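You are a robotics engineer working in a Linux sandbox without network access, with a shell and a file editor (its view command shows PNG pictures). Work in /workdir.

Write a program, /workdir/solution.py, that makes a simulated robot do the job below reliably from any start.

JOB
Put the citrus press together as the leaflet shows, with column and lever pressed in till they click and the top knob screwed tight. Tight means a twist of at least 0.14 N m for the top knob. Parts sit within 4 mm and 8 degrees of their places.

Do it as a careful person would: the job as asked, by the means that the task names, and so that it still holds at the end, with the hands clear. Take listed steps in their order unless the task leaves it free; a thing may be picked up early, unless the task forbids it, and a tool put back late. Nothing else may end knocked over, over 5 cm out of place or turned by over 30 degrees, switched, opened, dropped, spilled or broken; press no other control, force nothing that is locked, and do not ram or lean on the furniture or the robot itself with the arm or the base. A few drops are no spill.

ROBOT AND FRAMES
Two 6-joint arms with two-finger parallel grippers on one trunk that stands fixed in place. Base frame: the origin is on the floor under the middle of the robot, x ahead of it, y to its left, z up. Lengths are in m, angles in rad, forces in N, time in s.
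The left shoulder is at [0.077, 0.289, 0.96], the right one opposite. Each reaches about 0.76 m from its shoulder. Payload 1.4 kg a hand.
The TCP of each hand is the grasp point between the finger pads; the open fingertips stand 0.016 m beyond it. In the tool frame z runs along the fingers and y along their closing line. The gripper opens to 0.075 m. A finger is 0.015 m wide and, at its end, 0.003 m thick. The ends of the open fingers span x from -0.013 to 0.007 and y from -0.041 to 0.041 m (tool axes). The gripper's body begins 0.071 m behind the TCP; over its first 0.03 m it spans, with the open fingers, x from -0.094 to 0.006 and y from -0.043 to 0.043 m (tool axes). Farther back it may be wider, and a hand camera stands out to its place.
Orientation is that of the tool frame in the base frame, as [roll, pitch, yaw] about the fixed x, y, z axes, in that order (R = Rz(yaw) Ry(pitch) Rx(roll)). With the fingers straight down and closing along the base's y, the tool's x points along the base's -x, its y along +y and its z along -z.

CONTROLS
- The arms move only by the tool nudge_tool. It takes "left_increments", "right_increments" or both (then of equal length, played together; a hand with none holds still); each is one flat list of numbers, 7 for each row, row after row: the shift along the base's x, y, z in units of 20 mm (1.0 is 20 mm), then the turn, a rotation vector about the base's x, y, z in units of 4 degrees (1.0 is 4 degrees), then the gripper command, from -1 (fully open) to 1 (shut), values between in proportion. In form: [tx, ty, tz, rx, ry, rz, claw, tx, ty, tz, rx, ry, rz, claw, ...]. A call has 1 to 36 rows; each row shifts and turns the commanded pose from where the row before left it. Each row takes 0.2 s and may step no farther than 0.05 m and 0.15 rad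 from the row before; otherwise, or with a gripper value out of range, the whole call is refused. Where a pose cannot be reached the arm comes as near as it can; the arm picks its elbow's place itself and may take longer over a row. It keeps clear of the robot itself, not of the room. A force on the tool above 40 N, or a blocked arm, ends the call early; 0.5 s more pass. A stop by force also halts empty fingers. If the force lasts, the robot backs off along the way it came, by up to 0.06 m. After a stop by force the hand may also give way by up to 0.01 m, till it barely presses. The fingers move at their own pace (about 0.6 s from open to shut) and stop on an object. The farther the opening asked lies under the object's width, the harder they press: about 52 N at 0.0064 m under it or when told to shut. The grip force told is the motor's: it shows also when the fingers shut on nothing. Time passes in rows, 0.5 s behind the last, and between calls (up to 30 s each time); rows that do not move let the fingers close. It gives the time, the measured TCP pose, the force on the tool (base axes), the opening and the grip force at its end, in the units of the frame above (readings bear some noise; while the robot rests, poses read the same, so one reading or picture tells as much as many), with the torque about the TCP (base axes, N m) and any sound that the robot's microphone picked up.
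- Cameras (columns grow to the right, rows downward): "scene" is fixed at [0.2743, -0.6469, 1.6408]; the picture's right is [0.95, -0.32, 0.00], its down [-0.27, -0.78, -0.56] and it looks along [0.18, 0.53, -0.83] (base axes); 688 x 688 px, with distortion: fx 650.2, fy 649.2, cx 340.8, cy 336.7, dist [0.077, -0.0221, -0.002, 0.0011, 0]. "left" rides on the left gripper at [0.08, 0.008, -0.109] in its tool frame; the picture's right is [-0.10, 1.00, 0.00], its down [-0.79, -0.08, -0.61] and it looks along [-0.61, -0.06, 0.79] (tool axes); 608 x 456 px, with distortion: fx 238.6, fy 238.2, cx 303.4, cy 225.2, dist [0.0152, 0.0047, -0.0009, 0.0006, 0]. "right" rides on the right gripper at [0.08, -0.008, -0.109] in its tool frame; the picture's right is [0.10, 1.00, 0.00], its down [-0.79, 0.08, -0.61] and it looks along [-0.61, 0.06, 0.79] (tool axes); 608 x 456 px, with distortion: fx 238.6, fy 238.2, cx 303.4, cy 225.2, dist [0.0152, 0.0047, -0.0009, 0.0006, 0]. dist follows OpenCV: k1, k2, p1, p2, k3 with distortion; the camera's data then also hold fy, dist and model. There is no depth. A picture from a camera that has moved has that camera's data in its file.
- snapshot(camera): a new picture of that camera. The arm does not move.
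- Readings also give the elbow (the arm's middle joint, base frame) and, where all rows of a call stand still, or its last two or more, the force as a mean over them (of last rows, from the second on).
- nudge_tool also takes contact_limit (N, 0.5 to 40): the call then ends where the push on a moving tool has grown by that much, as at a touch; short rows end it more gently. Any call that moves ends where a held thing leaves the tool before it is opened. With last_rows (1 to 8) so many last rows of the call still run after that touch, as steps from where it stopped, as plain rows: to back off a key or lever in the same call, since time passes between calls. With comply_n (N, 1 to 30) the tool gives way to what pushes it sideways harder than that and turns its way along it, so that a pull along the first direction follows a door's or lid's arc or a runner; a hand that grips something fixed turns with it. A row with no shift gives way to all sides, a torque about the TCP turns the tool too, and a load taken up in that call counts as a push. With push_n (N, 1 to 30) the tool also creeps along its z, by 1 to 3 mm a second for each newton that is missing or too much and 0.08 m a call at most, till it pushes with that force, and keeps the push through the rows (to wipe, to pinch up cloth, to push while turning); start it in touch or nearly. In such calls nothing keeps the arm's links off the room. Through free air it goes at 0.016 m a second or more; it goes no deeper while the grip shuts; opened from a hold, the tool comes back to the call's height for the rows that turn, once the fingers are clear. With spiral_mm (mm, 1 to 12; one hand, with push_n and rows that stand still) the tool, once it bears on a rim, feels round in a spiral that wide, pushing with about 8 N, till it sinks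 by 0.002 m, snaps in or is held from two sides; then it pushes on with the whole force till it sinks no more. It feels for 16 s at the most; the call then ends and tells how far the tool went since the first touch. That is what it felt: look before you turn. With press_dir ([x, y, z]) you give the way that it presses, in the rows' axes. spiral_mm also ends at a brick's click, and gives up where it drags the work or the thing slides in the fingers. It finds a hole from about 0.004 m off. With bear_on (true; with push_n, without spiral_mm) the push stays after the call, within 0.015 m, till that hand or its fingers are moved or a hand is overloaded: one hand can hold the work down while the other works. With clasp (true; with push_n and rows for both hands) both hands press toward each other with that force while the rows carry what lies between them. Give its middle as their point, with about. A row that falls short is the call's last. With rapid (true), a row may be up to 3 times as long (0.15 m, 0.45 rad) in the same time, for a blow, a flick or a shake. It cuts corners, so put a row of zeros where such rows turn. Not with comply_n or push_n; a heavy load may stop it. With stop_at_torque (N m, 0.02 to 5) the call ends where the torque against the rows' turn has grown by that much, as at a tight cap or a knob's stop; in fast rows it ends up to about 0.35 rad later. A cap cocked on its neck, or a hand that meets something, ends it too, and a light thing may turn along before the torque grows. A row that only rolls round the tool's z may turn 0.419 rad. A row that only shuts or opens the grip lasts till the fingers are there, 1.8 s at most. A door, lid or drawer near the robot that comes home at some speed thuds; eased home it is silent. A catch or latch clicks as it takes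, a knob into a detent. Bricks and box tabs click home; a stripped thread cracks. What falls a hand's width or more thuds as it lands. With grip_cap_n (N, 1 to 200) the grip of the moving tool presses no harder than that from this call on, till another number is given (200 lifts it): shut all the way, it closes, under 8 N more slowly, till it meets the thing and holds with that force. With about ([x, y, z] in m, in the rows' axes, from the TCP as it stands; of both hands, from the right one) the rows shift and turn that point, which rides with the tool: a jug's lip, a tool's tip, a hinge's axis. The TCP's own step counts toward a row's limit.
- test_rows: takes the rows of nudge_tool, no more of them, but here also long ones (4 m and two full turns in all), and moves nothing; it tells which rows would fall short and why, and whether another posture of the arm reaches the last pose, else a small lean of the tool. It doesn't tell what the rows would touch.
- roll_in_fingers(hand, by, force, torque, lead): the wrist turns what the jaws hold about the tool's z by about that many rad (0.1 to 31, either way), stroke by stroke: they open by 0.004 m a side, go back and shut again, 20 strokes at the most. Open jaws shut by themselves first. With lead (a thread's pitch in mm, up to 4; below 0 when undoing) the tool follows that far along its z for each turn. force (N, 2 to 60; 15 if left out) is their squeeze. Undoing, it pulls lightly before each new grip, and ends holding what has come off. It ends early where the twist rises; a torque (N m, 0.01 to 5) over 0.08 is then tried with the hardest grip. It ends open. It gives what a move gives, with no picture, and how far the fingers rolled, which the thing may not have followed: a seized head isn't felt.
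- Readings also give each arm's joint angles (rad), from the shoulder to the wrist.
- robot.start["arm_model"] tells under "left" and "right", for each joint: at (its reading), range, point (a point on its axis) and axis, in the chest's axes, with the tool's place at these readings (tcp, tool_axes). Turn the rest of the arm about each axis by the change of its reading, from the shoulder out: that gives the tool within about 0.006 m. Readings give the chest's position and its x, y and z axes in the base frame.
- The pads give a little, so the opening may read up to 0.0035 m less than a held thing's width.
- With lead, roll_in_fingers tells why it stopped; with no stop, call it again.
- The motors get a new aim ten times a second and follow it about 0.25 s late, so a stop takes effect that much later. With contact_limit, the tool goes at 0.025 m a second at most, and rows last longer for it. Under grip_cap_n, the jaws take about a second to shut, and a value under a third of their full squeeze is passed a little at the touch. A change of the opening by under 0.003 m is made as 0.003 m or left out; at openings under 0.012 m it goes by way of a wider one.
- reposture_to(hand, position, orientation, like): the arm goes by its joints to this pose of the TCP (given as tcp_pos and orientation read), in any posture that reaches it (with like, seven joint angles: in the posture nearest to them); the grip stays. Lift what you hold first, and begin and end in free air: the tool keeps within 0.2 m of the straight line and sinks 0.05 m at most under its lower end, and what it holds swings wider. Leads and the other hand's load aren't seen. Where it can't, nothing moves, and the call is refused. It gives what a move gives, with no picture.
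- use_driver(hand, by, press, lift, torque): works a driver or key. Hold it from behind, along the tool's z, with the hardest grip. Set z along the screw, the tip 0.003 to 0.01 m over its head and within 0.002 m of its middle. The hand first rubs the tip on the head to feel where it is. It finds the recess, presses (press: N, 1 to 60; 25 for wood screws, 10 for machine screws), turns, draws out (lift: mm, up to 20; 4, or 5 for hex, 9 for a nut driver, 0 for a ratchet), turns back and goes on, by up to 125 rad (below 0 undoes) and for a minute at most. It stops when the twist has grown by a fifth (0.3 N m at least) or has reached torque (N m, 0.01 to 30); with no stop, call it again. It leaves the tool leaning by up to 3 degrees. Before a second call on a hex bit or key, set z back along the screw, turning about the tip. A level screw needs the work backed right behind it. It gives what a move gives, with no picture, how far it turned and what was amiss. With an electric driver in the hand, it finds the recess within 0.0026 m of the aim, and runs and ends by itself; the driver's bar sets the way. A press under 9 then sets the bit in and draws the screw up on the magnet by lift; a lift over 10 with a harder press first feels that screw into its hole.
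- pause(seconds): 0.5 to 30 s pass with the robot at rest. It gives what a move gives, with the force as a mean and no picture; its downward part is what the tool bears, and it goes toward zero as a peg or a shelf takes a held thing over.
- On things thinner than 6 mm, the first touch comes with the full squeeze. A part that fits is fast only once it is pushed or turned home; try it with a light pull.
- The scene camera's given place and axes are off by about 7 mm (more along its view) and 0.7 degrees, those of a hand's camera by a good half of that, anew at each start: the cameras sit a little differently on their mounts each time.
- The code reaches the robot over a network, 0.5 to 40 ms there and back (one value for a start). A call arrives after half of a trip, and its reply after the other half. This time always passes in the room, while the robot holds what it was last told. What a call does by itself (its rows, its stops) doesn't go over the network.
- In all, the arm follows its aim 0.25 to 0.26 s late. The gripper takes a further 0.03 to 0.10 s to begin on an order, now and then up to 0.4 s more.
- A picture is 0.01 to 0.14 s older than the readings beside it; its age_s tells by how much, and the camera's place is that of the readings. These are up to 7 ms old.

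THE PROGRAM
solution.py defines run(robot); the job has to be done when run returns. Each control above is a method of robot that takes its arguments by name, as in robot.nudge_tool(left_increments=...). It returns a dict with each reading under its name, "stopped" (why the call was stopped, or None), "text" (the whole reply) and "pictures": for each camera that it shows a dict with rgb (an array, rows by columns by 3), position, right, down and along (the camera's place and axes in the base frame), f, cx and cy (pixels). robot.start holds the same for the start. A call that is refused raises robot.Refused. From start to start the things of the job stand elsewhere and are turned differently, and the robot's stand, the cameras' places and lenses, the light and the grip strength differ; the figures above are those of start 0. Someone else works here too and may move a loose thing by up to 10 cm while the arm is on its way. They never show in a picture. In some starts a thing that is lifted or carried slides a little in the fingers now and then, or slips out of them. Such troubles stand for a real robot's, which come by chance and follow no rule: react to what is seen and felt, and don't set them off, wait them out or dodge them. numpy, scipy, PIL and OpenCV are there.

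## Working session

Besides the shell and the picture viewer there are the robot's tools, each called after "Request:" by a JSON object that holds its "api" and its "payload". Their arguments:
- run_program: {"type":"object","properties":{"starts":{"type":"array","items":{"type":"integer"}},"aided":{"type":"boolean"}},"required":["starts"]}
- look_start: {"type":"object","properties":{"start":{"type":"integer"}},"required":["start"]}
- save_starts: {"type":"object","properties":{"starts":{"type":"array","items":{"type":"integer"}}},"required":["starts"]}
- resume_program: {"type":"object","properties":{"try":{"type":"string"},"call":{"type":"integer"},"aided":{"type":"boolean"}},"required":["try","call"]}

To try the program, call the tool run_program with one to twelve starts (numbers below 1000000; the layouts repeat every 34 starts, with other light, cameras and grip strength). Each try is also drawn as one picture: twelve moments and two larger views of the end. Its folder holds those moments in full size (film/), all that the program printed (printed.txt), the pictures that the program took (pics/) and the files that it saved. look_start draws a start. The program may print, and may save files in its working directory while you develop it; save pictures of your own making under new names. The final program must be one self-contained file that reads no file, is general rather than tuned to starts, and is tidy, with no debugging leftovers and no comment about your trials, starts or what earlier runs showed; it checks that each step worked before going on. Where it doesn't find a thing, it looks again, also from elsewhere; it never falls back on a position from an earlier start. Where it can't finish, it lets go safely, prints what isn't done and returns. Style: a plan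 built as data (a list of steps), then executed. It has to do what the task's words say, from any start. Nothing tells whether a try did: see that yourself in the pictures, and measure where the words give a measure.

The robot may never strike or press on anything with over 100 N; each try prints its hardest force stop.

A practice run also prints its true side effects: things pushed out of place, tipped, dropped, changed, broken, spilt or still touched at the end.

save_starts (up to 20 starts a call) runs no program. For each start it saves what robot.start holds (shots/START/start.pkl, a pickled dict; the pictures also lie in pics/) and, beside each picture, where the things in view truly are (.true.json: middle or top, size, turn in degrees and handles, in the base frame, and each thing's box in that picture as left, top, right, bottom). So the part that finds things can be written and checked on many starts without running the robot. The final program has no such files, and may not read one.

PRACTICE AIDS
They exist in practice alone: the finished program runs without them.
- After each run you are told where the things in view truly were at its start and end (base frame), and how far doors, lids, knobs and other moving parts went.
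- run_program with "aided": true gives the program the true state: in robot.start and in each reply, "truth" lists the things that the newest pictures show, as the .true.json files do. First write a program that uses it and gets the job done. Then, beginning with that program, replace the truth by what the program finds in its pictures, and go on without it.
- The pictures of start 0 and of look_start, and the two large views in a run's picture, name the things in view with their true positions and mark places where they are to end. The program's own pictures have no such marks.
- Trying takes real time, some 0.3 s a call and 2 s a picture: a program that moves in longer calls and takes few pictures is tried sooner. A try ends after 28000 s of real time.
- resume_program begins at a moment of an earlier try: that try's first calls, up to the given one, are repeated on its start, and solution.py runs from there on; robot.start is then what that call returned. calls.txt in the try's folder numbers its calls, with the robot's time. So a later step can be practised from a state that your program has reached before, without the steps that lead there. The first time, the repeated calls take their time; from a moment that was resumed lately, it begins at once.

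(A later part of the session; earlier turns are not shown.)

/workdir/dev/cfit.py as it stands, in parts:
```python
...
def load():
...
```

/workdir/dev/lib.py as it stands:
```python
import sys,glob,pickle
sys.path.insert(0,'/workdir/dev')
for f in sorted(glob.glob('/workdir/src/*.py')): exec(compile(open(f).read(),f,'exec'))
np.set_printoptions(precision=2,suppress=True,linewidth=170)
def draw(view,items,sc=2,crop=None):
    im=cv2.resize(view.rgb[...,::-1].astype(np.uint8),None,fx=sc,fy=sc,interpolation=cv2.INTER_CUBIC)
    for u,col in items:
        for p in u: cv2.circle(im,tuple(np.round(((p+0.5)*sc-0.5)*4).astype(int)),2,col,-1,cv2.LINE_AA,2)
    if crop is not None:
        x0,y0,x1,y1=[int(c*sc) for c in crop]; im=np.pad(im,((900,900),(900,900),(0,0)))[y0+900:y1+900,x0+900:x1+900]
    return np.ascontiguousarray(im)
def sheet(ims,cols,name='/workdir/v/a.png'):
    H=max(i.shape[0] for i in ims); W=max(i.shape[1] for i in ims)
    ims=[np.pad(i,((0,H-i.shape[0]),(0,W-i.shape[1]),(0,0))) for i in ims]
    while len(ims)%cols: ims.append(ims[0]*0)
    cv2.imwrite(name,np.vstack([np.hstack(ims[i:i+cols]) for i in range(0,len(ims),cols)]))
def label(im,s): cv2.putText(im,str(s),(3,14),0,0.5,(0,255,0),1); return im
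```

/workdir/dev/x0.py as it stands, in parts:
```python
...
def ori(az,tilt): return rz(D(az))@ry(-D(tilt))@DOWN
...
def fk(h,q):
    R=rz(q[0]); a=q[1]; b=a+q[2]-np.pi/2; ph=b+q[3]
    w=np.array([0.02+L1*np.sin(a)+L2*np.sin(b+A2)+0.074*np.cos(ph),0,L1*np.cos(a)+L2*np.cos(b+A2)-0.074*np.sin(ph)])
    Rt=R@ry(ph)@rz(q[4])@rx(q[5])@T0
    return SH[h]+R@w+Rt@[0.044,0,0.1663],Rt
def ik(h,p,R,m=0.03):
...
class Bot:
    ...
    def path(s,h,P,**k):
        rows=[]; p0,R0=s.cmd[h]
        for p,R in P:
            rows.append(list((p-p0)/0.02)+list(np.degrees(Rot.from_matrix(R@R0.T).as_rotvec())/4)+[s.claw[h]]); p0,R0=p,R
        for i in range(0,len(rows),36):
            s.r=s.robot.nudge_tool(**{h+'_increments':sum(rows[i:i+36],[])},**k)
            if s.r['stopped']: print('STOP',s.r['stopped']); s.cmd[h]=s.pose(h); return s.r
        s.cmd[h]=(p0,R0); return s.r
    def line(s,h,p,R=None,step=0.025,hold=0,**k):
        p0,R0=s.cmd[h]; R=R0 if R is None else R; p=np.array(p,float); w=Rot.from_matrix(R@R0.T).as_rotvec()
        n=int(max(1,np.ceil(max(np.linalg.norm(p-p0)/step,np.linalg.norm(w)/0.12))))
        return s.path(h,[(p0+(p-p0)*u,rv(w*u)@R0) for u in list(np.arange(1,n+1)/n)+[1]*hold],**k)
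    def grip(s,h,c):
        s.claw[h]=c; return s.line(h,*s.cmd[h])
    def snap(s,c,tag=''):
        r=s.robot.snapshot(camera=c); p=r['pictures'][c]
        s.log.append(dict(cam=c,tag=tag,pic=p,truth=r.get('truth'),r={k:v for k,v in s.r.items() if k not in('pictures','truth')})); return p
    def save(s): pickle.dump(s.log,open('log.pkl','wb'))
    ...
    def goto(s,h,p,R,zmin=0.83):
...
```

View /workdir/v/a.png

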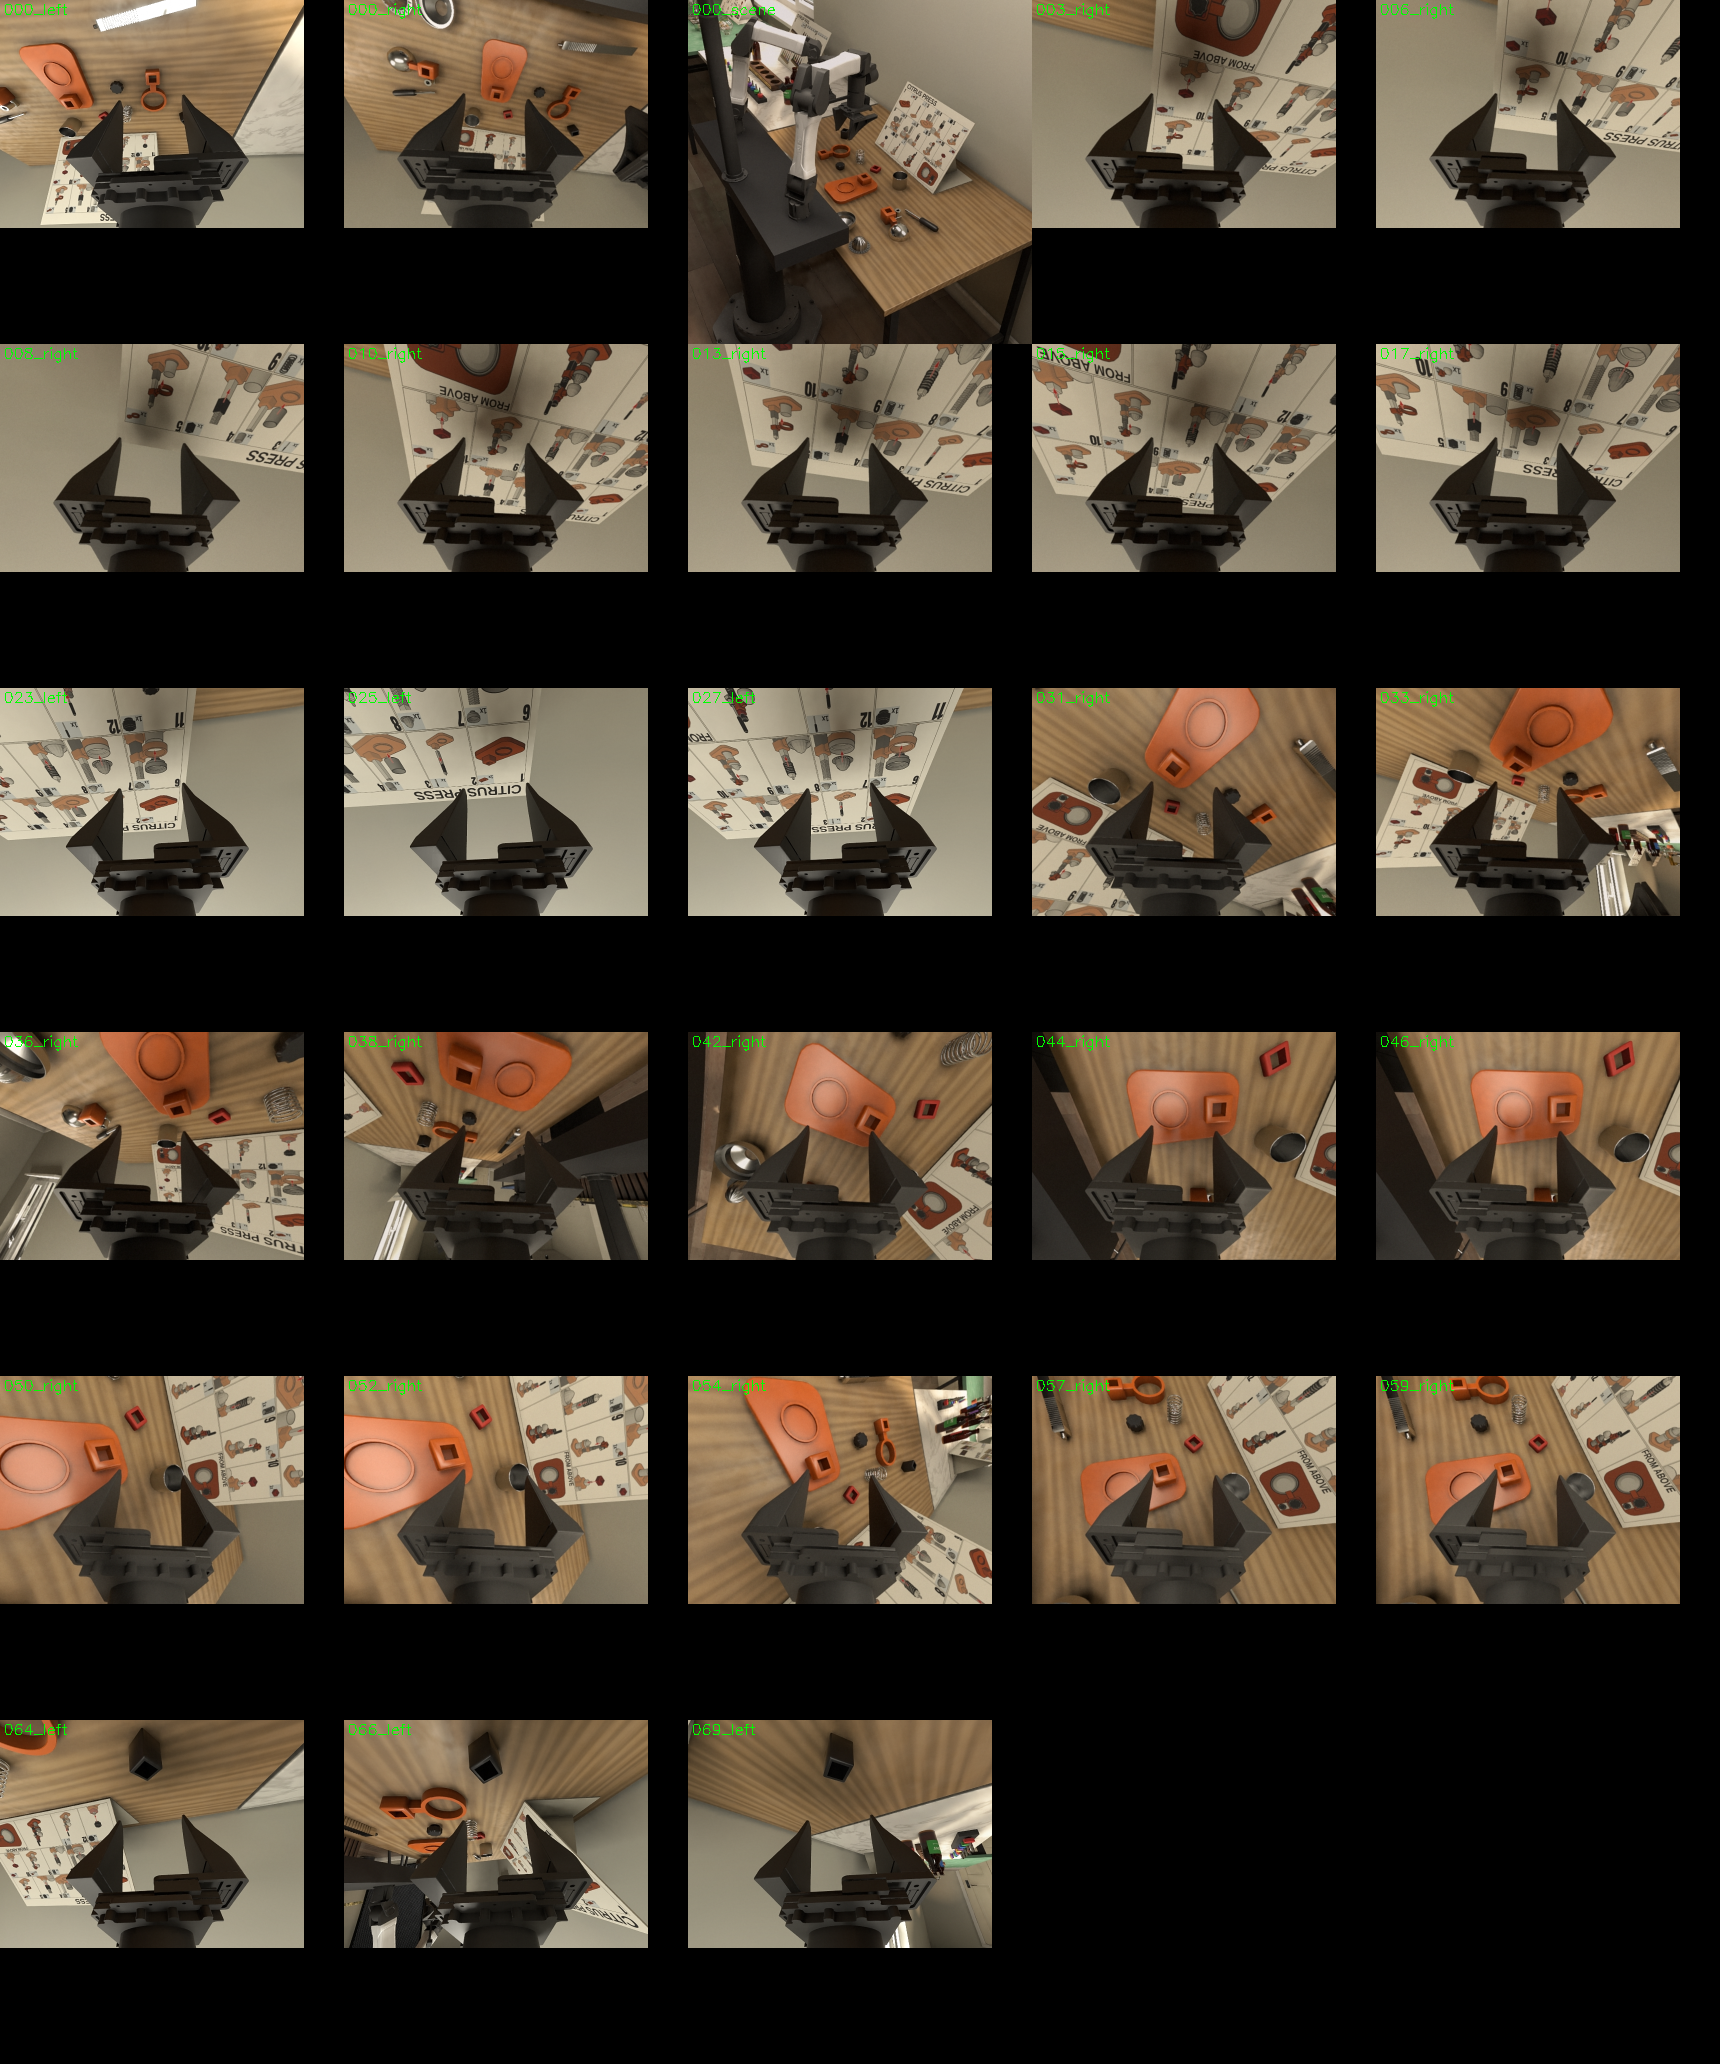

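View /workdir/v/leaf.png

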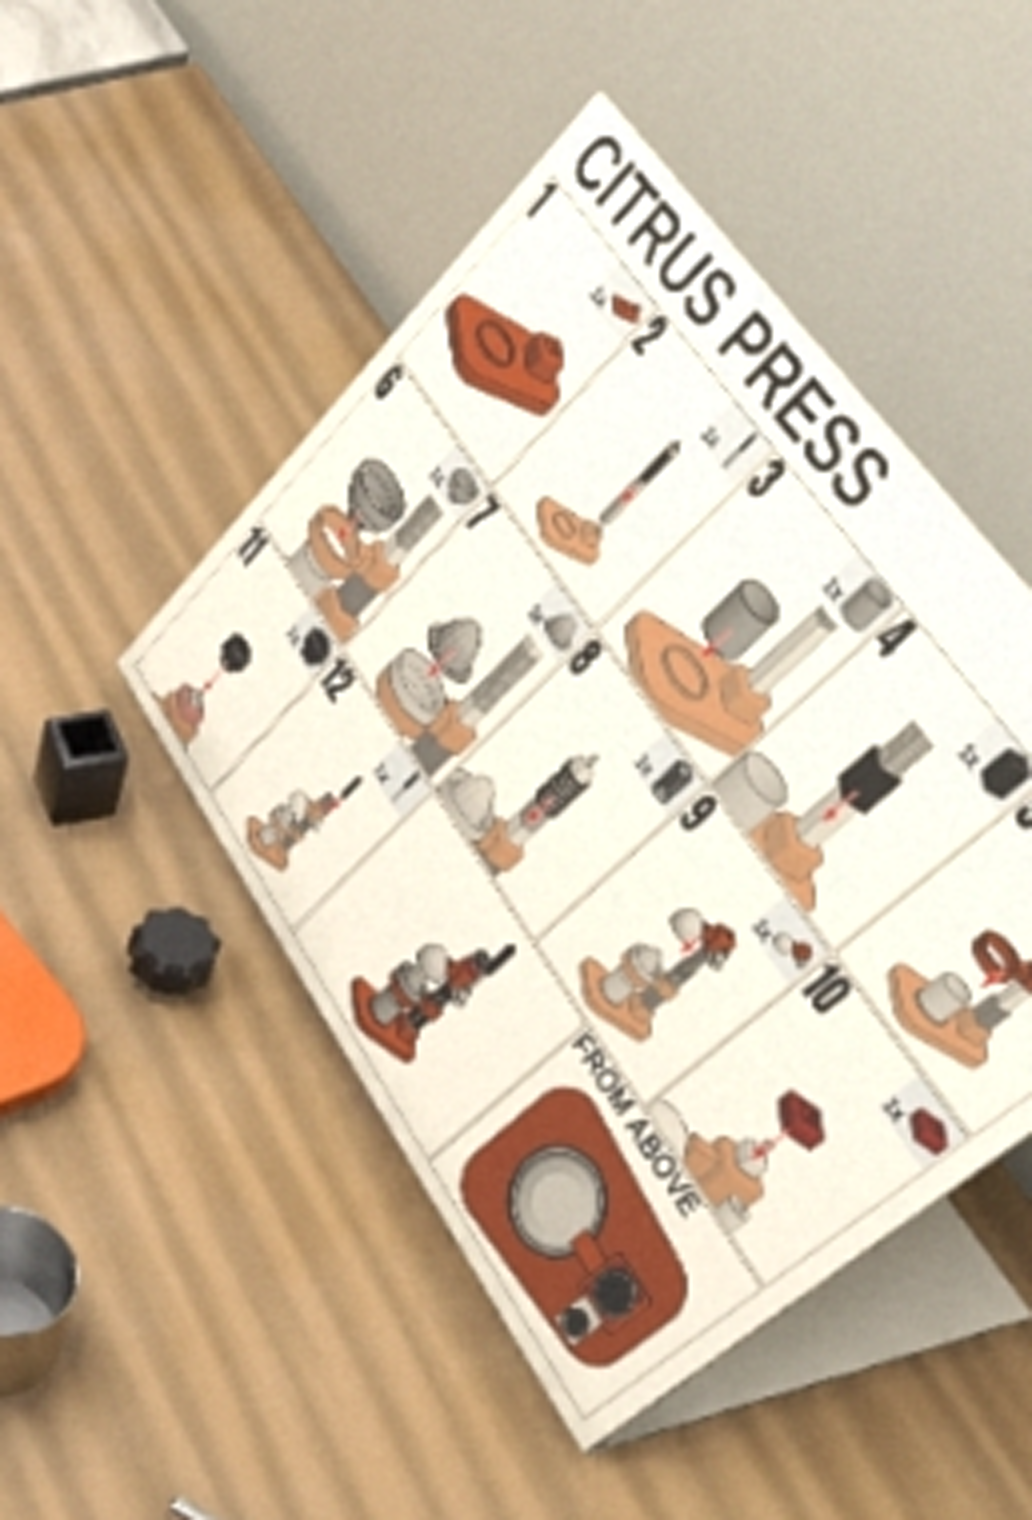

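```bash
cd /workdir; cat dev/gfit.py; python - <<'E'
import json,glob
import numpy as np
for s in range(34):
    T={}
    for f in glob.glob(f'shots/{s}/pics/*.true.json'):
        for t in json.load(open(f))['things']: T[t['name']]=t
    b=T['press base']; y=np.radians(b['yaw']); c=np.array(b['centre'][:2])+0.055*np.array([-np.sin(y),np.cos(y)])
    f=lambda n: '%s(%.2f,%.2f)'%(n.split()[-1][:3],*T[n]['centre'][:2]) if n in T else '-'
    print(s,'col(%.2f,%.2f) yaw%4d dR%.2f dL%.2f'%(*c,b['yaw'],np.hypot(c[0]-.06,c[1]+.3),np.hypot(c[0]-.06,c[1]-.3)),*[f(n) for n in('square column','juice cup','square spacer','ring arm','juice funnel','strainer cone','return spring','press head','rubber buffer','top knob','press lever')])
E
```

```text
from lib import *
G=dict(xf=7,i0=0,i1=0.6,i2=4.7,o0=2.6,o1=7.7,o2=25,o3=25,z0=16,z1=-9.5,z2=-50,z3=-60,b0=-4,b1=-24,bm=-44,b2=-69,b3=-85,zr=-61,zs=-67.5,yr=35,rx=-2,rz=-68,ry=41,rc=3,oa=24,za=-47)
def lofts(g,mirror):
    def finger(s,rack):
        o2,z2=(g['oa'],g['za']) if rack else (g['o2'],g['z2'])
        zm=-30; om=g['o1']+(o2-g['o1'])*(zm-g['z1'])/(z2-g['z1'])
        inn=lambda z: np.interp(-z,[-g['z0'],-g['z1'],60],[g['i0'],g['i1'],g['i2']])
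        rings=[]
        for z,o,b in ((g['zs'] if rack else g['z3'],o2 if rack else g['o3'],g['b3']),(z2,o2,g['b2']),(zm,om,g['bm']),(g['z1'],g['o1'],g['b1']),(g['z0'],g['o0'],g['b0'])):
            r=np.array([(g['xf'],inn(z),z),(g['xf'],o,z),(b,o if z<-55 else inn(z)+2.6,z),(b,inn(z),z)])*[1,s,1]
            rings.append(r if s>0 else r[::-1])
        out=[capped(rings)]
        if rack: out.append(capped([oblong(8,(g['yr']+5)/2,0,z,x=g['xf']-8.2,y=-s*(g['yr']-5)/2,facets=1) for z in (g['zs']-8,g['zr'])]))
        return out
    rail=[capped([oblong(40,g['ry'],0,z,x=g['rx']-40,y=g['rc']*(1 if mirror else -1),facets=1) for z in (-110,g['rz'])])]
    return [finger(-1,not mirror),finger(1,mirror),rail]
def nominal(h):
    s=1 if h=='left' else -1
    al=unit(np.array([-0.6093,-0.0598*s,0.7907])); r=np.array([-0.0976*s,0.9952,0]); r=unit(r-al*(al@r))
    return pose([0.08,0.008*s,-0.109],np.array([r,np.cross(al,r),al]).T)
if __name__=='__main__':
    V=[]
    for run in ('006_start19','006_start3'):
        for l in pickle.load(open(f'runs/{run}/log.pkl','rb'))[:12]: V.append((run+l['cam'],View(l['cam'],l['pic']),l['r'][l['cam']+'_opening']))
    acc={'left':[],'right':[]}
    for i in range(34):
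        s=pickle.load(open(f'shots/{i}/start.pkl','rb'))
        for h in HANDS:
            v=View(h,s['pictures'][h]); v.rgb=v.rgb.astype(np.uint8); V.append((f'{i}{h}',v,0.075))
            acc[h].append(twist_between(nominal(h),inv(pose(s[h+'_tcp_pos'],Rotation.from_euler('xyz',s[h+'_orientation']).as_matrix()))@v.told))
    for h in HANDS: print(h,np.mean(acc[h],0)*1e3)
    groups=sorted({g for g,_,_ in V}); X={g:np.zeros(6) for g in groups}; K=list(G); g=dict(G)
    for gr,v,op in V:
        if op<0.07: continue
        v.pose=nominal(v.camera); m=int(v.camera=='left'); Ms=[Mesh(*x) for x in lofts(g,m)]; Ts=[shift(y=-op/2),shift(y=op/2),shift()]; W=[];N=[]
        for j in range(2):
            tr=v.trace(Ms[j],Ts[j],[(Ms[k],Ts[k]) for k in range(3) if k!=j],5); tr=tr.only(tr.points[:,2]>-0.064); w,u,nm,_=v.place(tr,Ts[j]); W.append(w);N.append(nm)
        W=np.vstack(W);N=np.vstack(N); a=np.arange(-12,12.1,1.5)*MM; D=np.array(list(itertools.product(a,a,a)))
        sc=v.strength(v.project(W[None]-D[:,None]),N,3).mean(1); X[gr]=np.r_[D[sc.argmax()],0,0,0]; v.maps={}
    for it,(reach,width) in enumerate([(6,3),(6,3),(8,3),(8,3),(5,2),(4,1.2),(3,0.8),(3,0.7),(3,0.7),(3,0.7),(3,0.7)]):
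        M={m:[Mesh(*x) for x in lofts(g,m)] for m in (0,1)}
        dV={m:[[ (np.vstack(sum(x,[]))*MM-M[m][j].points)/0.01 for j,x in enumerate(lofts({**g,k:g[k]+0.01},m))] for k in K] for m in (0,1)}
        n=len(K)+6*len(groups); H=np.zeros((n,n)); b=np.zeros(n); ims=[]; rr=[]
        for vi,(gr,v,op) in enumerate(V):
            v.pose=nudged(nominal(v.camera),X[gr]); m=int(v.camera=='left'); Ts=[shift(y=-op/2),shift(y=op/2),shift()]; items=[]
            for j in range(3):
                tr=v.trace(M[m][j],Ts[j],[(M[m][k],Ts[k]) for k in range(3) if k!=j])
                tr=tr.only((tr.points[:,2]>(g['rz']-4)*MM)&((j==2)|(tr.points[:,2]>-0.064)))
                if not len(tr): continue
                W,u,nm,sl=v.place(tr,Ts[j]); r,w=matched(*v.crossings(u,nm,reach),width); items.append((u,(0,255,0))); rr+=list(r[w>0.5])
                Jd=np.array([((d[j][tr.edges[:,0]]*(1-tr.part[:,None])+d[j][tr.edges[:,1]]*tr.part[:,None])*sl).sum(1) for d in dV[m]]).T
                J=np.c_[Jd*(it>1),-sl,-np.cross(W-v.pose[:3,3],sl)]; gi=len(K)+6*groups.index(gr); ix=np.r_[np.arange(len(K)),gi+np.arange(6)]
                H[np.ix_(ix,ix)]+=(J.T*w)@J/4; b[ix]+=(J.T*w)@r/4
            if vi in (0,3,18,21): ims.append(draw(v,items,2,(80,170,530,400)))
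        sig=np.r_[[0.001 if k in('zs','i0','b3') else 0.3 if k in('z0','xf') else 5 for k in K],np.tile([3e-3]*3+[0.4*DEG]*3,len(groups))]
        x0=np.r_[[g[k]-G[k] for k in K],np.concatenate([X[q] for q in groups])]
        d=np.linalg.solve(H+np.diag(sig**-2.),b-x0/sig**2)
        for i,k in enumerate(K): g[k]+=d[i]
        for i,q in enumerate(groups): X[q]+=d[len(K)+6*i:][:6]
        print(it,np.std(rr),len(rr))
    print({k:round(float(x),1) for k,x in g.items()})
    for h in HANDS:
        A=np.array([np.r_[nominal(h)[:3,:3].T@X[q][:3]*1e3,nominal(h)[:3,:3].T@X[q][3:]/DEG] for q in groups if q.endswith(h)]); print(h,A.mean(0),A.std(0),abs(A).max(0))
    for q in ('19left','006_start19left','19right','006_start19right','3left','006_start3left','3right','006_start3right'): print(q,X[q][:3]*1e3,X[q][3:]/DEG)
    pickle.dump((g,X),open('dev/gfit.pkl','wb')); sheet(ims,2)
0 col(0.51,-0.09) yaw 101 dR0.50 dL0.60 col(0.39,0.08) cup(0.57,-0.22) spa(0.71,0.02) arm(0.56,0.24) fun(0.43,-0.24) con(0.32,-0.44) spr(0.33,-0.03) hea(0.51,-0.42) buf(0.48,0.04) kno(0.71,-0.09) lev(0.65,-0.37)
1 col(0.41,-0.01) yaw   2 dR0.45 dL0.47 col(0.43,0.16) cup(0.65,-0.00) spa(0.36,0.21) arm(0.56,0.14) fun(0.57,-0.13) con(0.45,-0.30) spr(0.57,-0.22) hea(0.52,-0.45) buf(0.68,-0.07) kno(0.52,0.01) lev(0.69,-0.34)
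2 col(0.56,-0.11) yaw -87 dR0.53 dL0.65 col(0.31,0.03) cup(0.31,-0.15) spa(0.44,0.10) arm(0.48,0.19) fun(0.55,-0.26) con(0.38,-0.26) spr(0.63,0.03) hea(0.44,-0.45) buf(0.41,0.01) kno(0.66,-0.21) lev(0.60,-0.46)
3 col(0.49,-0.03) yaw -79 dR0.51 dL0.54 col(0.27,0.22) cup(0.43,-0.22) spa(0.46,0.10) arm(0.38,0.25) fun(0.26,-0.04) con(0.54,-0.18) spr(0.62,0.09) hea(0.41,-0.35) buf(0.54,0.17) kno(0.25,-0.24) lev(0.54,-0.33)
4 col(0.43,-0.20) yaw  88 dR0.39 dL0.62 col(0.33,0.07) cup(0.72,-0.53) spa(0.38,0.02) arm(0.45,0.17) fun(0.32,-0.26) con(0.34,-0.61) spr(0.55,0.04) hea(0.41,-0.42) buf(0.51,-0.06) kno(0.61,-0.39) lev(0.52,-0.51)
5 col(0.48,-0.11) yaw-166 dR0.46 dL0.59 col(0.22,0.17) cup(0.38,-0.22) spa(0.29,0.04) arm(0.36,0.16) fun(0.26,-0.23) con(0.26,-0.38) spr(0.32,-0.15) hea(0.39,-0.34) buf(0.40,0.31) kno(0.58,-0.48) lev(0.52,-0.32)
6 col(0.41,-0.10) yaw  76 dR0.40 dL0.53 col(0.39,0.14) cup(0.52,-0.29) spa(0.32,0.16) arm(0.54,0.06) fun(0.29,-0.17) con(0.26,-0.47) spr(0.47,0.21) hea(0.38,-0.34) buf(0.24,-0.08) kno(0.65,-0.41) lev(0.48,-0.45)
7 col(0.33,-0.19) yaw  89 dR0.29 dL0.56 col(0.24,0.13) cup(0.54,-0.18) spa(0.55,-0.02) arm(0.48,0.25) fun(0.30,-0.32) con(0.28,-0.45) spr(0.33,-0.05) hea(0.41,-0.44) buf(0.52,0.07) kno(0.46,-0.07) lev(0.65,-0.40)
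8 col(0.52,-0.07) yaw -84 dR0.52 dL0.59 col(0.34,0.16) cup(0.30,-0.06) spa(0.40,0.04) arm(0.52,0.15) fun(0.42,-0.22) con(0.32,-0.39) spr(0.28,0.14) hea(0.46,-0.39) buf(0.61,0.26) kno(0.56,-0.23) lev(0.65,-0.32)
9 col(0.52,-0.04) yaw -85 dR0.53 dL0.57 col(0.35,0.22) cup(0.64,-0.18) spa(0.54,0.12) arm(0.53,0.29) fun(0.38,-0.18) con(0.37,-0.29) spr(0.65,0.04) hea(0.49,-0.33) buf(0.71,0.27) kno(0.54,-0.18) lev(0.56,-0.33)
10 col(0.57,-0.17) yaw  10 dR0.53 dL0.69 col(0.28,0.13) cup(0.62,-0.05) spa(0.44,0.06) arm(0.40,0.23) fun(0.34,-0.27) con(0.43,-0.09) spr(0.64,0.17) hea(0.43,-0.56) buf(0.33,-0.15) kno(0.45,-0.26) lev(0.62,-0.44)
11 col(0.49,-0.17) yaw -86 dR0.45 dL0.64 col(0.25,0.03) cup(0.42,-0.36) spa(0.61,-0.10) arm(0.39,0.03) fun(0.26,-0.31) con(0.26,-0.47) spr(0.51,0.14) hea(0.35,-0.65) buf(0.50,0.05) kno(0.58,-0.28) lev(0.51,-0.56)
12 col(0.40,-0.12) yaw  19 dR0.38 dL0.54 col(0.23,0.04) cup(0.41,-0.42) spa(0.56,-0.09) arm(0.40,0.06) fun(0.30,-0.34) con(0.28,-0.53) spr(0.59,-0.01) hea(0.40,-0.57) buf(0.56,-0.24) kno(0.56,-0.37) lev(0.53,-0.50)
13 col(0.50,-0.20) yaw  79 dR0.45 dL0.67 col(0.30,0.06) cup(0.31,-0.22) spa(0.41,0.20) arm(0.53,0.08) fun(0.36,-0.34) con(0.30,-0.47) spr(0.39,0.03) hea(0.47,-0.49) buf(0.41,-0.08) kno(0.41,-0.17) lev(0.59,-0.44)
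14 col(0.54,-0.02) yaw -90 dR0.55 dL0.57 col(0.34,0.24) cup(0.53,0.10) spa(0.35,-0.17) arm(0.53,0.23) fun(0.32,0.03) con(0.50,-0.20) spr(0.64,-0.05) hea(0.35,-0.31) buf(0.62,0.06) kno(0.60,-0.21) lev(0.64,-0.32)
15 col(0.59,-0.07) yaw -90 dR0.57 dL0.64 col(0.34,0.19) cup(0.31,0.00) spa(0.38,-0.14) arm(0.46,0.10) fun(0.53,-0.24) con(0.37,-0.25) spr(0.36,-0.08) hea(0.52,-0.42) buf(0.52,0.23) kno(0.61,-0.24) lev(0.75,-0.35)
16 col(0.43,-0.08) yaw  73 dR0.43 dL0.53 col(0.28,0.21) cup(0.41,0.05) spa(0.57,0.27) arm(0.39,0.22) fun(0.28,-0.26) con(0.30,-0.37) spr(0.51,0.07) hea(0.43,-0.39) buf(0.50,0.22) kno(0.32,-0.15) lev(0.62,-0.29)
17 col(0.34,-0.15) yaw  27 dR0.32 dL0.53 col(0.21,0.07) cup(0.45,-0.37) spa(0.20,-0.21) arm(0.34,0.13) fun(0.33,-0.41) con(0.21,-0.45) spr(0.46,0.01) hea(0.36,-0.58) buf(0.34,-0.01) kno(0.53,-0.20) lev(0.47,-0.50)
18 col(0.30,-0.06) yaw  94 dR0.34 dL0.44 col(0.29,0.17) cup(0.54,0.03) spa(0.50,-0.05) arm(0.46,0.20) fun(0.49,-0.21) con(0.28,-0.41) spr(0.67,0.16) hea(0.44,-0.44) buf(0.60,-0.06) kno(0.39,0.07) lev(0.58,-0.37)
19 col(0.40,-0.14) yaw -91 dR0.38 dL0.56 col(0.22,0.11) cup(0.52,-0.21) spa(0.52,0.22) arm(0.41,0.11) fun(0.21,-0.31) con(0.21,-0.41) spr(0.47,0.01) hea(0.37,-0.40) buf(0.49,-0.07) kno(0.38,0.01) lev(0.46,-0.42)
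20 col(0.48,-0.23) yaw -90 dR0.43 dL0.67 col(0.25,-0.05) cup(0.35,-0.36) spa(0.41,-0.12) arm(0.54,0.14) fun(0.25,-0.28) con(0.26,-0.54) spr(0.55,-0.11) hea(0.41,-0.60) buf(0.57,-0.20) kno(0.35,-0.01) lev(0.53,-0.40)
21 col(0.58,-0.24) yaw -76 dR0.52 dL0.75 col(0.39,0.07) cup(0.73,-0.54) spa(0.71,-0.24) arm(0.52,0.09) fun(0.36,-0.44) con(0.36,-0.57) spr(0.43,-0.09) hea(0.50,-0.50) buf(0.67,0.09) kno(0.70,-0.35) lev(0.63,-0.53)
22 col(0.48,-0.07) yaw -90 dR0.48 dL0.56 col(0.29,0.13) cup(0.36,-0.22) spa(0.24,0.10) arm(0.51,0.17) fun(0.26,-0.12) con(0.31,-0.32) spr(0.54,-0.21) hea(0.42,-0.45) buf(0.38,0.10) kno(0.47,-0.18) lev(0.48,-0.30)
23 col(0.48,-0.19) yaw -95 dR0.44 dL0.65 col(0.28,0.05) cup(0.39,-0.57) spa(0.57,-0.13) arm(0.39,0.05) fun(0.32,-0.36) con(0.45,-0.35) spr(0.51,0.02) hea(0.24,-0.19) buf(0.57,0.09) kno(0.57,-0.28) lev(0.56,-0.40)
24 col(0.49,-0.14) yaw -70 dR0.46 dL0.61 col(0.26,0.04) cup(0.53,-0.34) spa(0.59,-0.16) arm(0.44,0.19) fun(0.30,-0.35) con(0.27,-0.49) spr(0.52,0.04) hea(0.42,-0.56) buf(0.58,-0.00) kno(0.63,-0.51) lev(0.41,-0.35)
25 col(0.46,-0.02) yaw -78 dR0.49 dL0.51 col(0.28,0.25) cup(0.23,0.02) spa(0.57,-0.06) arm(0.51,0.36) fun(0.28,-0.27) con(0.27,-0.38) spr(0.41,-0.19) hea(0.40,-0.34) buf(0.49,0.14) kno(0.38,0.13) lev(0.56,-0.30)
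26 col(0.44,-0.16) yaw -96 dR0.41 dL0.60 col(0.26,0.06) cup(0.26,-0.44) spa(0.37,-0.03) arm(0.39,0.09) fun(0.34,-0.31) con(0.63,-0.46) spr(0.51,0.00) hea(0.36,-0.50) buf(0.52,0.14) kno(0.60,-0.14) lev(0.51,-0.41)
27 col(0.54,-0.05) yaw -95 dR0.55 dL0.59 col(0.31,0.10) cup(0.41,-0.26) spa(0.47,0.14) arm(0.58,0.25) fun(0.31,-0.21) con(0.32,-0.37) spr(0.62,-0.18) hea(0.46,-0.42) buf(0.55,0.11) kno(0.67,-0.27) lev(0.56,-0.41)
28 col(0.59,-0.17) yaw -90 dR0.54 dL0.70 col(0.34,0.07) cup(0.54,-0.29) spa(0.44,0.00) arm(0.45,0.12) fun(0.34,-0.24) con(0.32,-0.41) spr(0.67,0.07) hea(0.47,-0.43) buf(0.71,-0.15) kno(0.62,-0.07) lev(0.65,-0.40)
29 col(0.68,-0.06) yaw-109 dR0.66 dL0.71 col(0.44,0.17) cup(0.48,-0.30) spa(0.39,0.10) arm(0.54,0.20) fun(0.43,-0.19) con(0.46,-0.41) spr(0.44,-0.05) hea(0.54,-0.56) buf(0.66,0.15) kno(0.57,-0.29) lev(0.69,-0.40)
30 col(0.47,-0.25) yaw-166 dR0.41 dL0.68 col(0.26,0.14) cup(0.29,-0.46) spa(0.37,0.26) arm(0.29,-0.07) fun(0.26,-0.22) con(0.29,-0.35) spr(0.40,0.16) hea(0.40,-0.45) buf(0.45,0.05) kno(0.53,-0.03) lev(0.52,-0.40)
31 col(0.58,-0.17) yaw -99 dR0.54 dL0.70 col(0.33,0.09) cup(0.32,-0.45) spa(0.40,0.15) arm(0.56,0.13) fun(0.32,-0.33) con(0.33,-0.17) spr(0.47,-0.00) hea(0.45,-0.37) buf(0.35,-0.07) kno(0.53,-0.49) lev(0.62,-0.45)
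32 col(0.41,-0.17) yaw -79 dR0.38 dL0.59 col(0.27,0.12) cup(0.48,-0.01) spa(0.22,-0.09) arm(0.46,0.31) fun(0.36,0.10) con(0.26,-0.36) spr(0.56,0.18) hea(0.40,-0.36) buf(0.56,0.04) kno(0.37,-0.05) lev(0.55,-0.33)
33 col(0.51,-0.21) yaw 159 dR0.46 dL0.68 col(0.28,0.19) cup(0.38,-0.12) spa(0.35,-0.04) arm(0.47,0.14) fun(0.34,-0.24) con(0.27,-0.41) spr(0.64,0.27) hea(0.43,-0.40) buf(0.39,0.27) kno(0.28,-0.07) lev(0.60,-0.38)
```

```bash
cd /workdir; cat > dev/e3.py <<'E'
def run(robot):
    b=Bot(robot); L=[]; h='right'
    def go(q,n=1,tag=''):
        q0=ik(h,*b.cmd[h],m=-0.1)
        b.path(h,[fk(h,q0+(q-q0)*u) for u in np.arange(1,n+1)/n]); L.append((tag,q.copy(),{k:v for k,v in b.r.items() if k not in('pictures','truth')}))
    for name,p,R in (('A',[0.42,-0.3,0.92],ori(0,10)),('B',[0.6,-0.15,1.0],ori(-10,55))):
        print(b.goto(h,np.array(p),R)); q=ik(h,p,R); go(q,1,name)
        for d,n in ((0.004,10),(-0.004,20),(0.002,25),(-0.02,3),(0.04,2),(-0.05,1),(0.05,1)):
            for i in range(n): q=q+d*np.array([1,1,1,2,2,2]); go(q,1,name)
        for d,n in ((-0.1,2),(0.1,8),(-0.1,8),(0.1,2)):
            q=q+d; go(q,n,name)
    pickle.dump(L,open('fr.pkl','wb'))
    print(b.r['text'])
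    T={t['name']:t for t in robot.start['truth']}; B=T['press base']; y=D(B['yaw']); c=np.array(B['centre'][:2])+0.055*np.array([-np.sin(y),np.cos(y)])
    R=ori(B['yaw']-90,0); print(b.goto(h,np.r_[c,0.88],R)); b.snap(h); b.line(h,np.r_[c,0.785],step=0.01); b.snap(h); b.snap('scene')
    b.grip(h,1); print(b.r['text']); 
    b.line(h,np.r_[c,0.83],step=0.01,hold=3); print(b.r['text']); b.snap(h); b.snap('scene')
    R=ori(B['yaw']-90+40,0)
    b.line(h,np.r_[c+[0.07,0.0],0.83],R,step=0.01,hold=3);  b.snap('scene')
    b.line(h,np.r_[c+[0.07,0.0],0.785],R,step=0.005,hold=3); print(b.r['text']); b.snap('scene')
    b.grip(h,-1); b.line(h,np.r_[c+[0.07,0.0],0.9]); b.snap('scene'); b.save()
E
cat dev/x0.py dev/e3.py > solution.py
```

```text
(no output)
```

Request:
{"api": "run_program", "payload": {"starts": [7], "aided": true}}

```text
start 7: the program crashed; ended at 45 s after 61 calls; force stops 0; side effects: none; picture: runs/007_start7/film.png
truly, at the start (base frame, m): press base middle [0.381, -0.194, 0.762], turned 89.0 degrees; juice cup middle [0.541, -0.185, 0.766], turned -158.0 degrees; square spacer middle [0.548, -0.023, 0.76], turned -160.0 degrees; ring arm middle [0.479, 0.249, 0.753], turned 135.0 degrees; juice funnel middle [0.3, -0.321, 0.761], turned 88.0 degrees; strainer cone middle [0.277, -0.447, 0.76], turned -49.0 degrees; return spring middle [0.328, -0.047, 0.764], turned 119.0 degrees; press head middle [0.409, -0.444, 0.762], turned -2.0 degrees; rubber buffer middle [0.523, 0.075, 0.748], turned 106.0 degrees; square column middle [0.239, 0.126, 0.75], turned 85.0 degrees; top knob middle [0.459, -0.065, 0.752], turned 6.0 degrees; press lever middle [0.647, -0.401, 0.751], turned 180.0 degrees
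truly, at the end (base frame, m): press base middle [0.381, -0.194, 0.762], turned 89.0 degrees; juice cup middle [0.541, -0.185, 0.766], turned -158.0 degrees; square spacer middle [0.548, -0.023, 0.76], turned -160.0 degrees; ring arm middle [0.479, 0.249, 0.753], turned 135.0 degrees; juice funnel middle [0.3, -0.321, 0.761], turned 88.0 degrees; return spring middle [0.328, -0.047, 0.764], turned 119.0 degrees; press head middle [0.409, -0.444, 0.762], turned -2.0 degrees; rubber buffer middle [0.523, 0.075, 0.748], turned 106.0 degrees; square column middle [0.239, 0.126, 0.75], turned 85.0 degrees; top knob middle [0.459, -0.065, 0.752], turned 6.0 degrees; press lever middle [0.647, -0.401, 0.751], turned 180.0 degrees; press leaflet middle [0.745, -0.056, 0.873], turned -82.0 degrees
True
Traceback (most recent call last):
  File "solution.py", line 88, in run
    for i in range(n): q=q+d*np.array([1,1,1,2,2,2]); go(q,1,name)
                                                      ~~^^^^^^^^^^
  File "solution.py", line 84, in go
    b.path(h,[fk(h,q0+(q-q0)*u) for u in np.arange(1,n+1)/n]); L.append((tag,q.copy(),{k:v for k,v in b.r.items() if k not in('pictures','truth')}))
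    ~~~~~~^^^^^^^^^^^^^^^^^^^^^^^^^^^^^^^^^^^^^^^^^^^^^^^^^^^
  File "solution.py", line 38, in path
    s.r=s.robot.nudge_tool(**{h+'_increments':sum(rows[i:i+36],[])},**k)
        ~~~~~~~~~~~~~~~~~~^^^^^^^^^^^^^^^^^^^^^^^^^^^^^^^^^^^^^^^^^^^^^^
Refused: row 1 steps farther than a row can; nothing moved
```

```bash
cd /workdir; sed -i 's/go(q,1,name)$/go(q,1 if abs(d)<0.03 else 2,name)/; s/q=ik(h,p,R); go(q,1 if abs(d)<0.03 else 2,name)/q=ik(h,p,R); go(q,1,name)/; s/((-0.1,2),(0.1,8),(-0.1,8),(0.1,2))/((-0.1,3),(0.1,12),(-0.1,12),(0.1,3))/' dev/e3.py; cat dev/x0.py dev/e3.py > solution.py
```

```text
(no output)
```

Request:
{"api": "run_program", "payload": {"starts": [7], "aided": true}}

```text
start 7: the program ran to its end; ended at 130 s after 152 calls; force stops 0; side effects: none; picture: runs/008_start7/film.png
truly, at the start (base frame, m): press base middle [0.381, -0.194, 0.762], turned 89.0 degrees; juice cup middle [0.541, -0.185, 0.766], turned -158.0 degrees; square spacer middle [0.548, -0.023, 0.76], turned -160.0 degrees; ring arm middle [0.479, 0.249, 0.753], turned 135.0 degrees; juice funnel middle [0.3, -0.321, 0.761], turned 88.0 degrees; strainer cone middle [0.277, -0.447, 0.76], turned -49.0 degrees; return spring middle [0.328, -0.047, 0.764], turned 119.0 degrees; press head middle [0.409, -0.444, 0.762], turned -2.0 degrees; rubber buffer middle [0.523, 0.075, 0.748], turned 106.0 degrees; square column middle [0.239, 0.126, 0.75], turned 85.0 degrees; top knob middle [0.459, -0.065, 0.752], turned 6.0 degrees; press lever middle [0.647, -0.401, 0.751], turned 180.0 degrees
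truly, at the end (base frame, m): press base middle [0.433, -0.179, 0.762], turned 126.0 degrees; juice cup middle [0.565, -0.171, 0.766], turned -179.0 degrees; square spacer middle [0.548, -0.023, 0.76], turned -160.0 degrees; ring arm middle [0.479, 0.249, 0.753], turned 135.0 degrees; juice funnel middle [0.3, -0.321, 0.761], turned 88.0 degrees; strainer cone middle [0.277, -0.447, 0.76], turned -49.0 degrees; return spring middle [0.328, -0.047, 0.764], turned 119.0 degrees; press head middle [0.409, -0.444, 0.762], turned -2.0 degrees; rubber buffer middle [0.523, 0.075, 0.748], turned 106.0 degrees; square column middle [0.239, 0.126, 0.75], turned 85.0 degrees; top knob middle [0.459, -0.063, 0.752], turned 6.0 degrees; press lever middle [0.647, -0.401, 0.751], turned 180.0 degrees; press leaflet middle [0.745, -0.056, 0.873], turned -82.0 degrees
136, -0.009, 3.14]
left_wrist_force: [0.0, 0.8, -0.7]
left_mean force: [-0.03, 0.02, -0.11]
left_moment: [0.03, -0.02, 0.01]
left_opening: 0.075
left_grasp_force: 0.0
left_joint angles: [0.529, 0.253, 0.0, 1.609, 1.29, 1.571, 0.527]
left_elbow: [0.134, 0.257, 1.216]
right_tcp_pos: [0.3258, -0.1889, 0.7854]
right_orientation: [3.119, 0.0, 3.117]
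right_wrist_force: [-0.4, -0.1, -0.2]
right_mean force: [-1.07, 0.56, 0.59]
right_moment: [0.09, -0.05, 0.01]
right_opening: 0.042
right_grasp_force: 54.9
right_joint angles: [0.33, 0.471, 0.0, 2.075, 0.588, 1.55, 0.354]
right_elbow: [0.1919, -0.255, 1.195]
right joints allow a turn about the tool's z of: [1.745, -2.443]
chest position: [-0.0002, 0.0001, 0.9599]
chest axes: [[1.0, 0.0, 0.0], [0.0, 1.0, 0.0], [0.0, 0.0, 1.0]]
t: 121.5
left_tcp_pos: [0.3056, 0.1306, 0.9629]
left_orientation: [3.136, -0.009, 3.14]
left_wrist_force: [-0.9, 0.9, 0.0]
left_mean force: [-0.07, 0.08, -0.18]
left_moment: [-0.03, -0.01, -0.01]
left_opening: 0.075
left_grasp_force: 0.0
left_joint angles: [0.529, 0.253, 0.0, 1.609, 1.29, 1.571, 0.527]
left_elbow: [0.134, 0.257, 1.216]
right_tcp_pos: [0.3271, -0.1895, 0.7987]
right_orientation: [3.121, -0.004, 3.121]
right_wrist_force: [1.6, 1.7, -21.6]
right_mean force: [2.37, 2.0, -22.87]
right_moment: [0.34, 0.45, 0.05]
right_opening: 0.0419
right_grasp_force: 54.4
right_joint angles: [0.328, 0.445, 0.0, 2.051, 0.642, 1.55, 0.351]
right_elbow: [0.1861, -0.2571, 1.198]
right joints allow a turn about the tool's z of: [1.745, -2.443]
chest position: [0.0001, -0.0, 0.9599]
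chest axes: [[1.0, 0.0, -0.0003], [0.0, 1.0, 0.0001], [0.0003, -0.0001, 1.0]]
t: 127.2
left_tcp_pos: [0.3056, 0.1306, 0.9629]
left_orientation: [3.136, -0.009, 3.14]
left_wrist_force: [1.0, -0.1, 0.5]
left_mean force: [0.11, -0.11, 0.29]
left_moment: [-0.03, 0.0, 0.02]
left_opening: 0.075
left_grasp_force: 0.1
left_joint angles: [0.529, 0.253, 0.0, 1.609, 1.29, 1.571, 0.527]
left_elbow: [0.134, 0.257, 1.216]
right_tcp_pos: [0.3894, -0.2029, 0.7856]
right_orientation: [3.133, -0.032, -2.503]
right_wrist_force: [3.9, -4.1, 1.0]
right_mean force: [3.98, -3.58, 1.48]
right_moment: [0.61, 0.72, -0.35]
right_opening: 0.0419
right_grasp_force: 54.3
right_joint angles: [0.326, 0.674, 0.0, 1.737, 0.766, 1.573, -0.312]
right_elbow: [0.2349, -0.2409, 1.166]
right joints allow a turn about the tool's z of: [2.443, -1.745]
chest position: [-0.0001, -0.0, 0.9599]
chest axes: [[1.0, 0.0, -0.0001], [0.0, 1.0, 0.0001], [0.0001, -0.0001, 1.0]]
```

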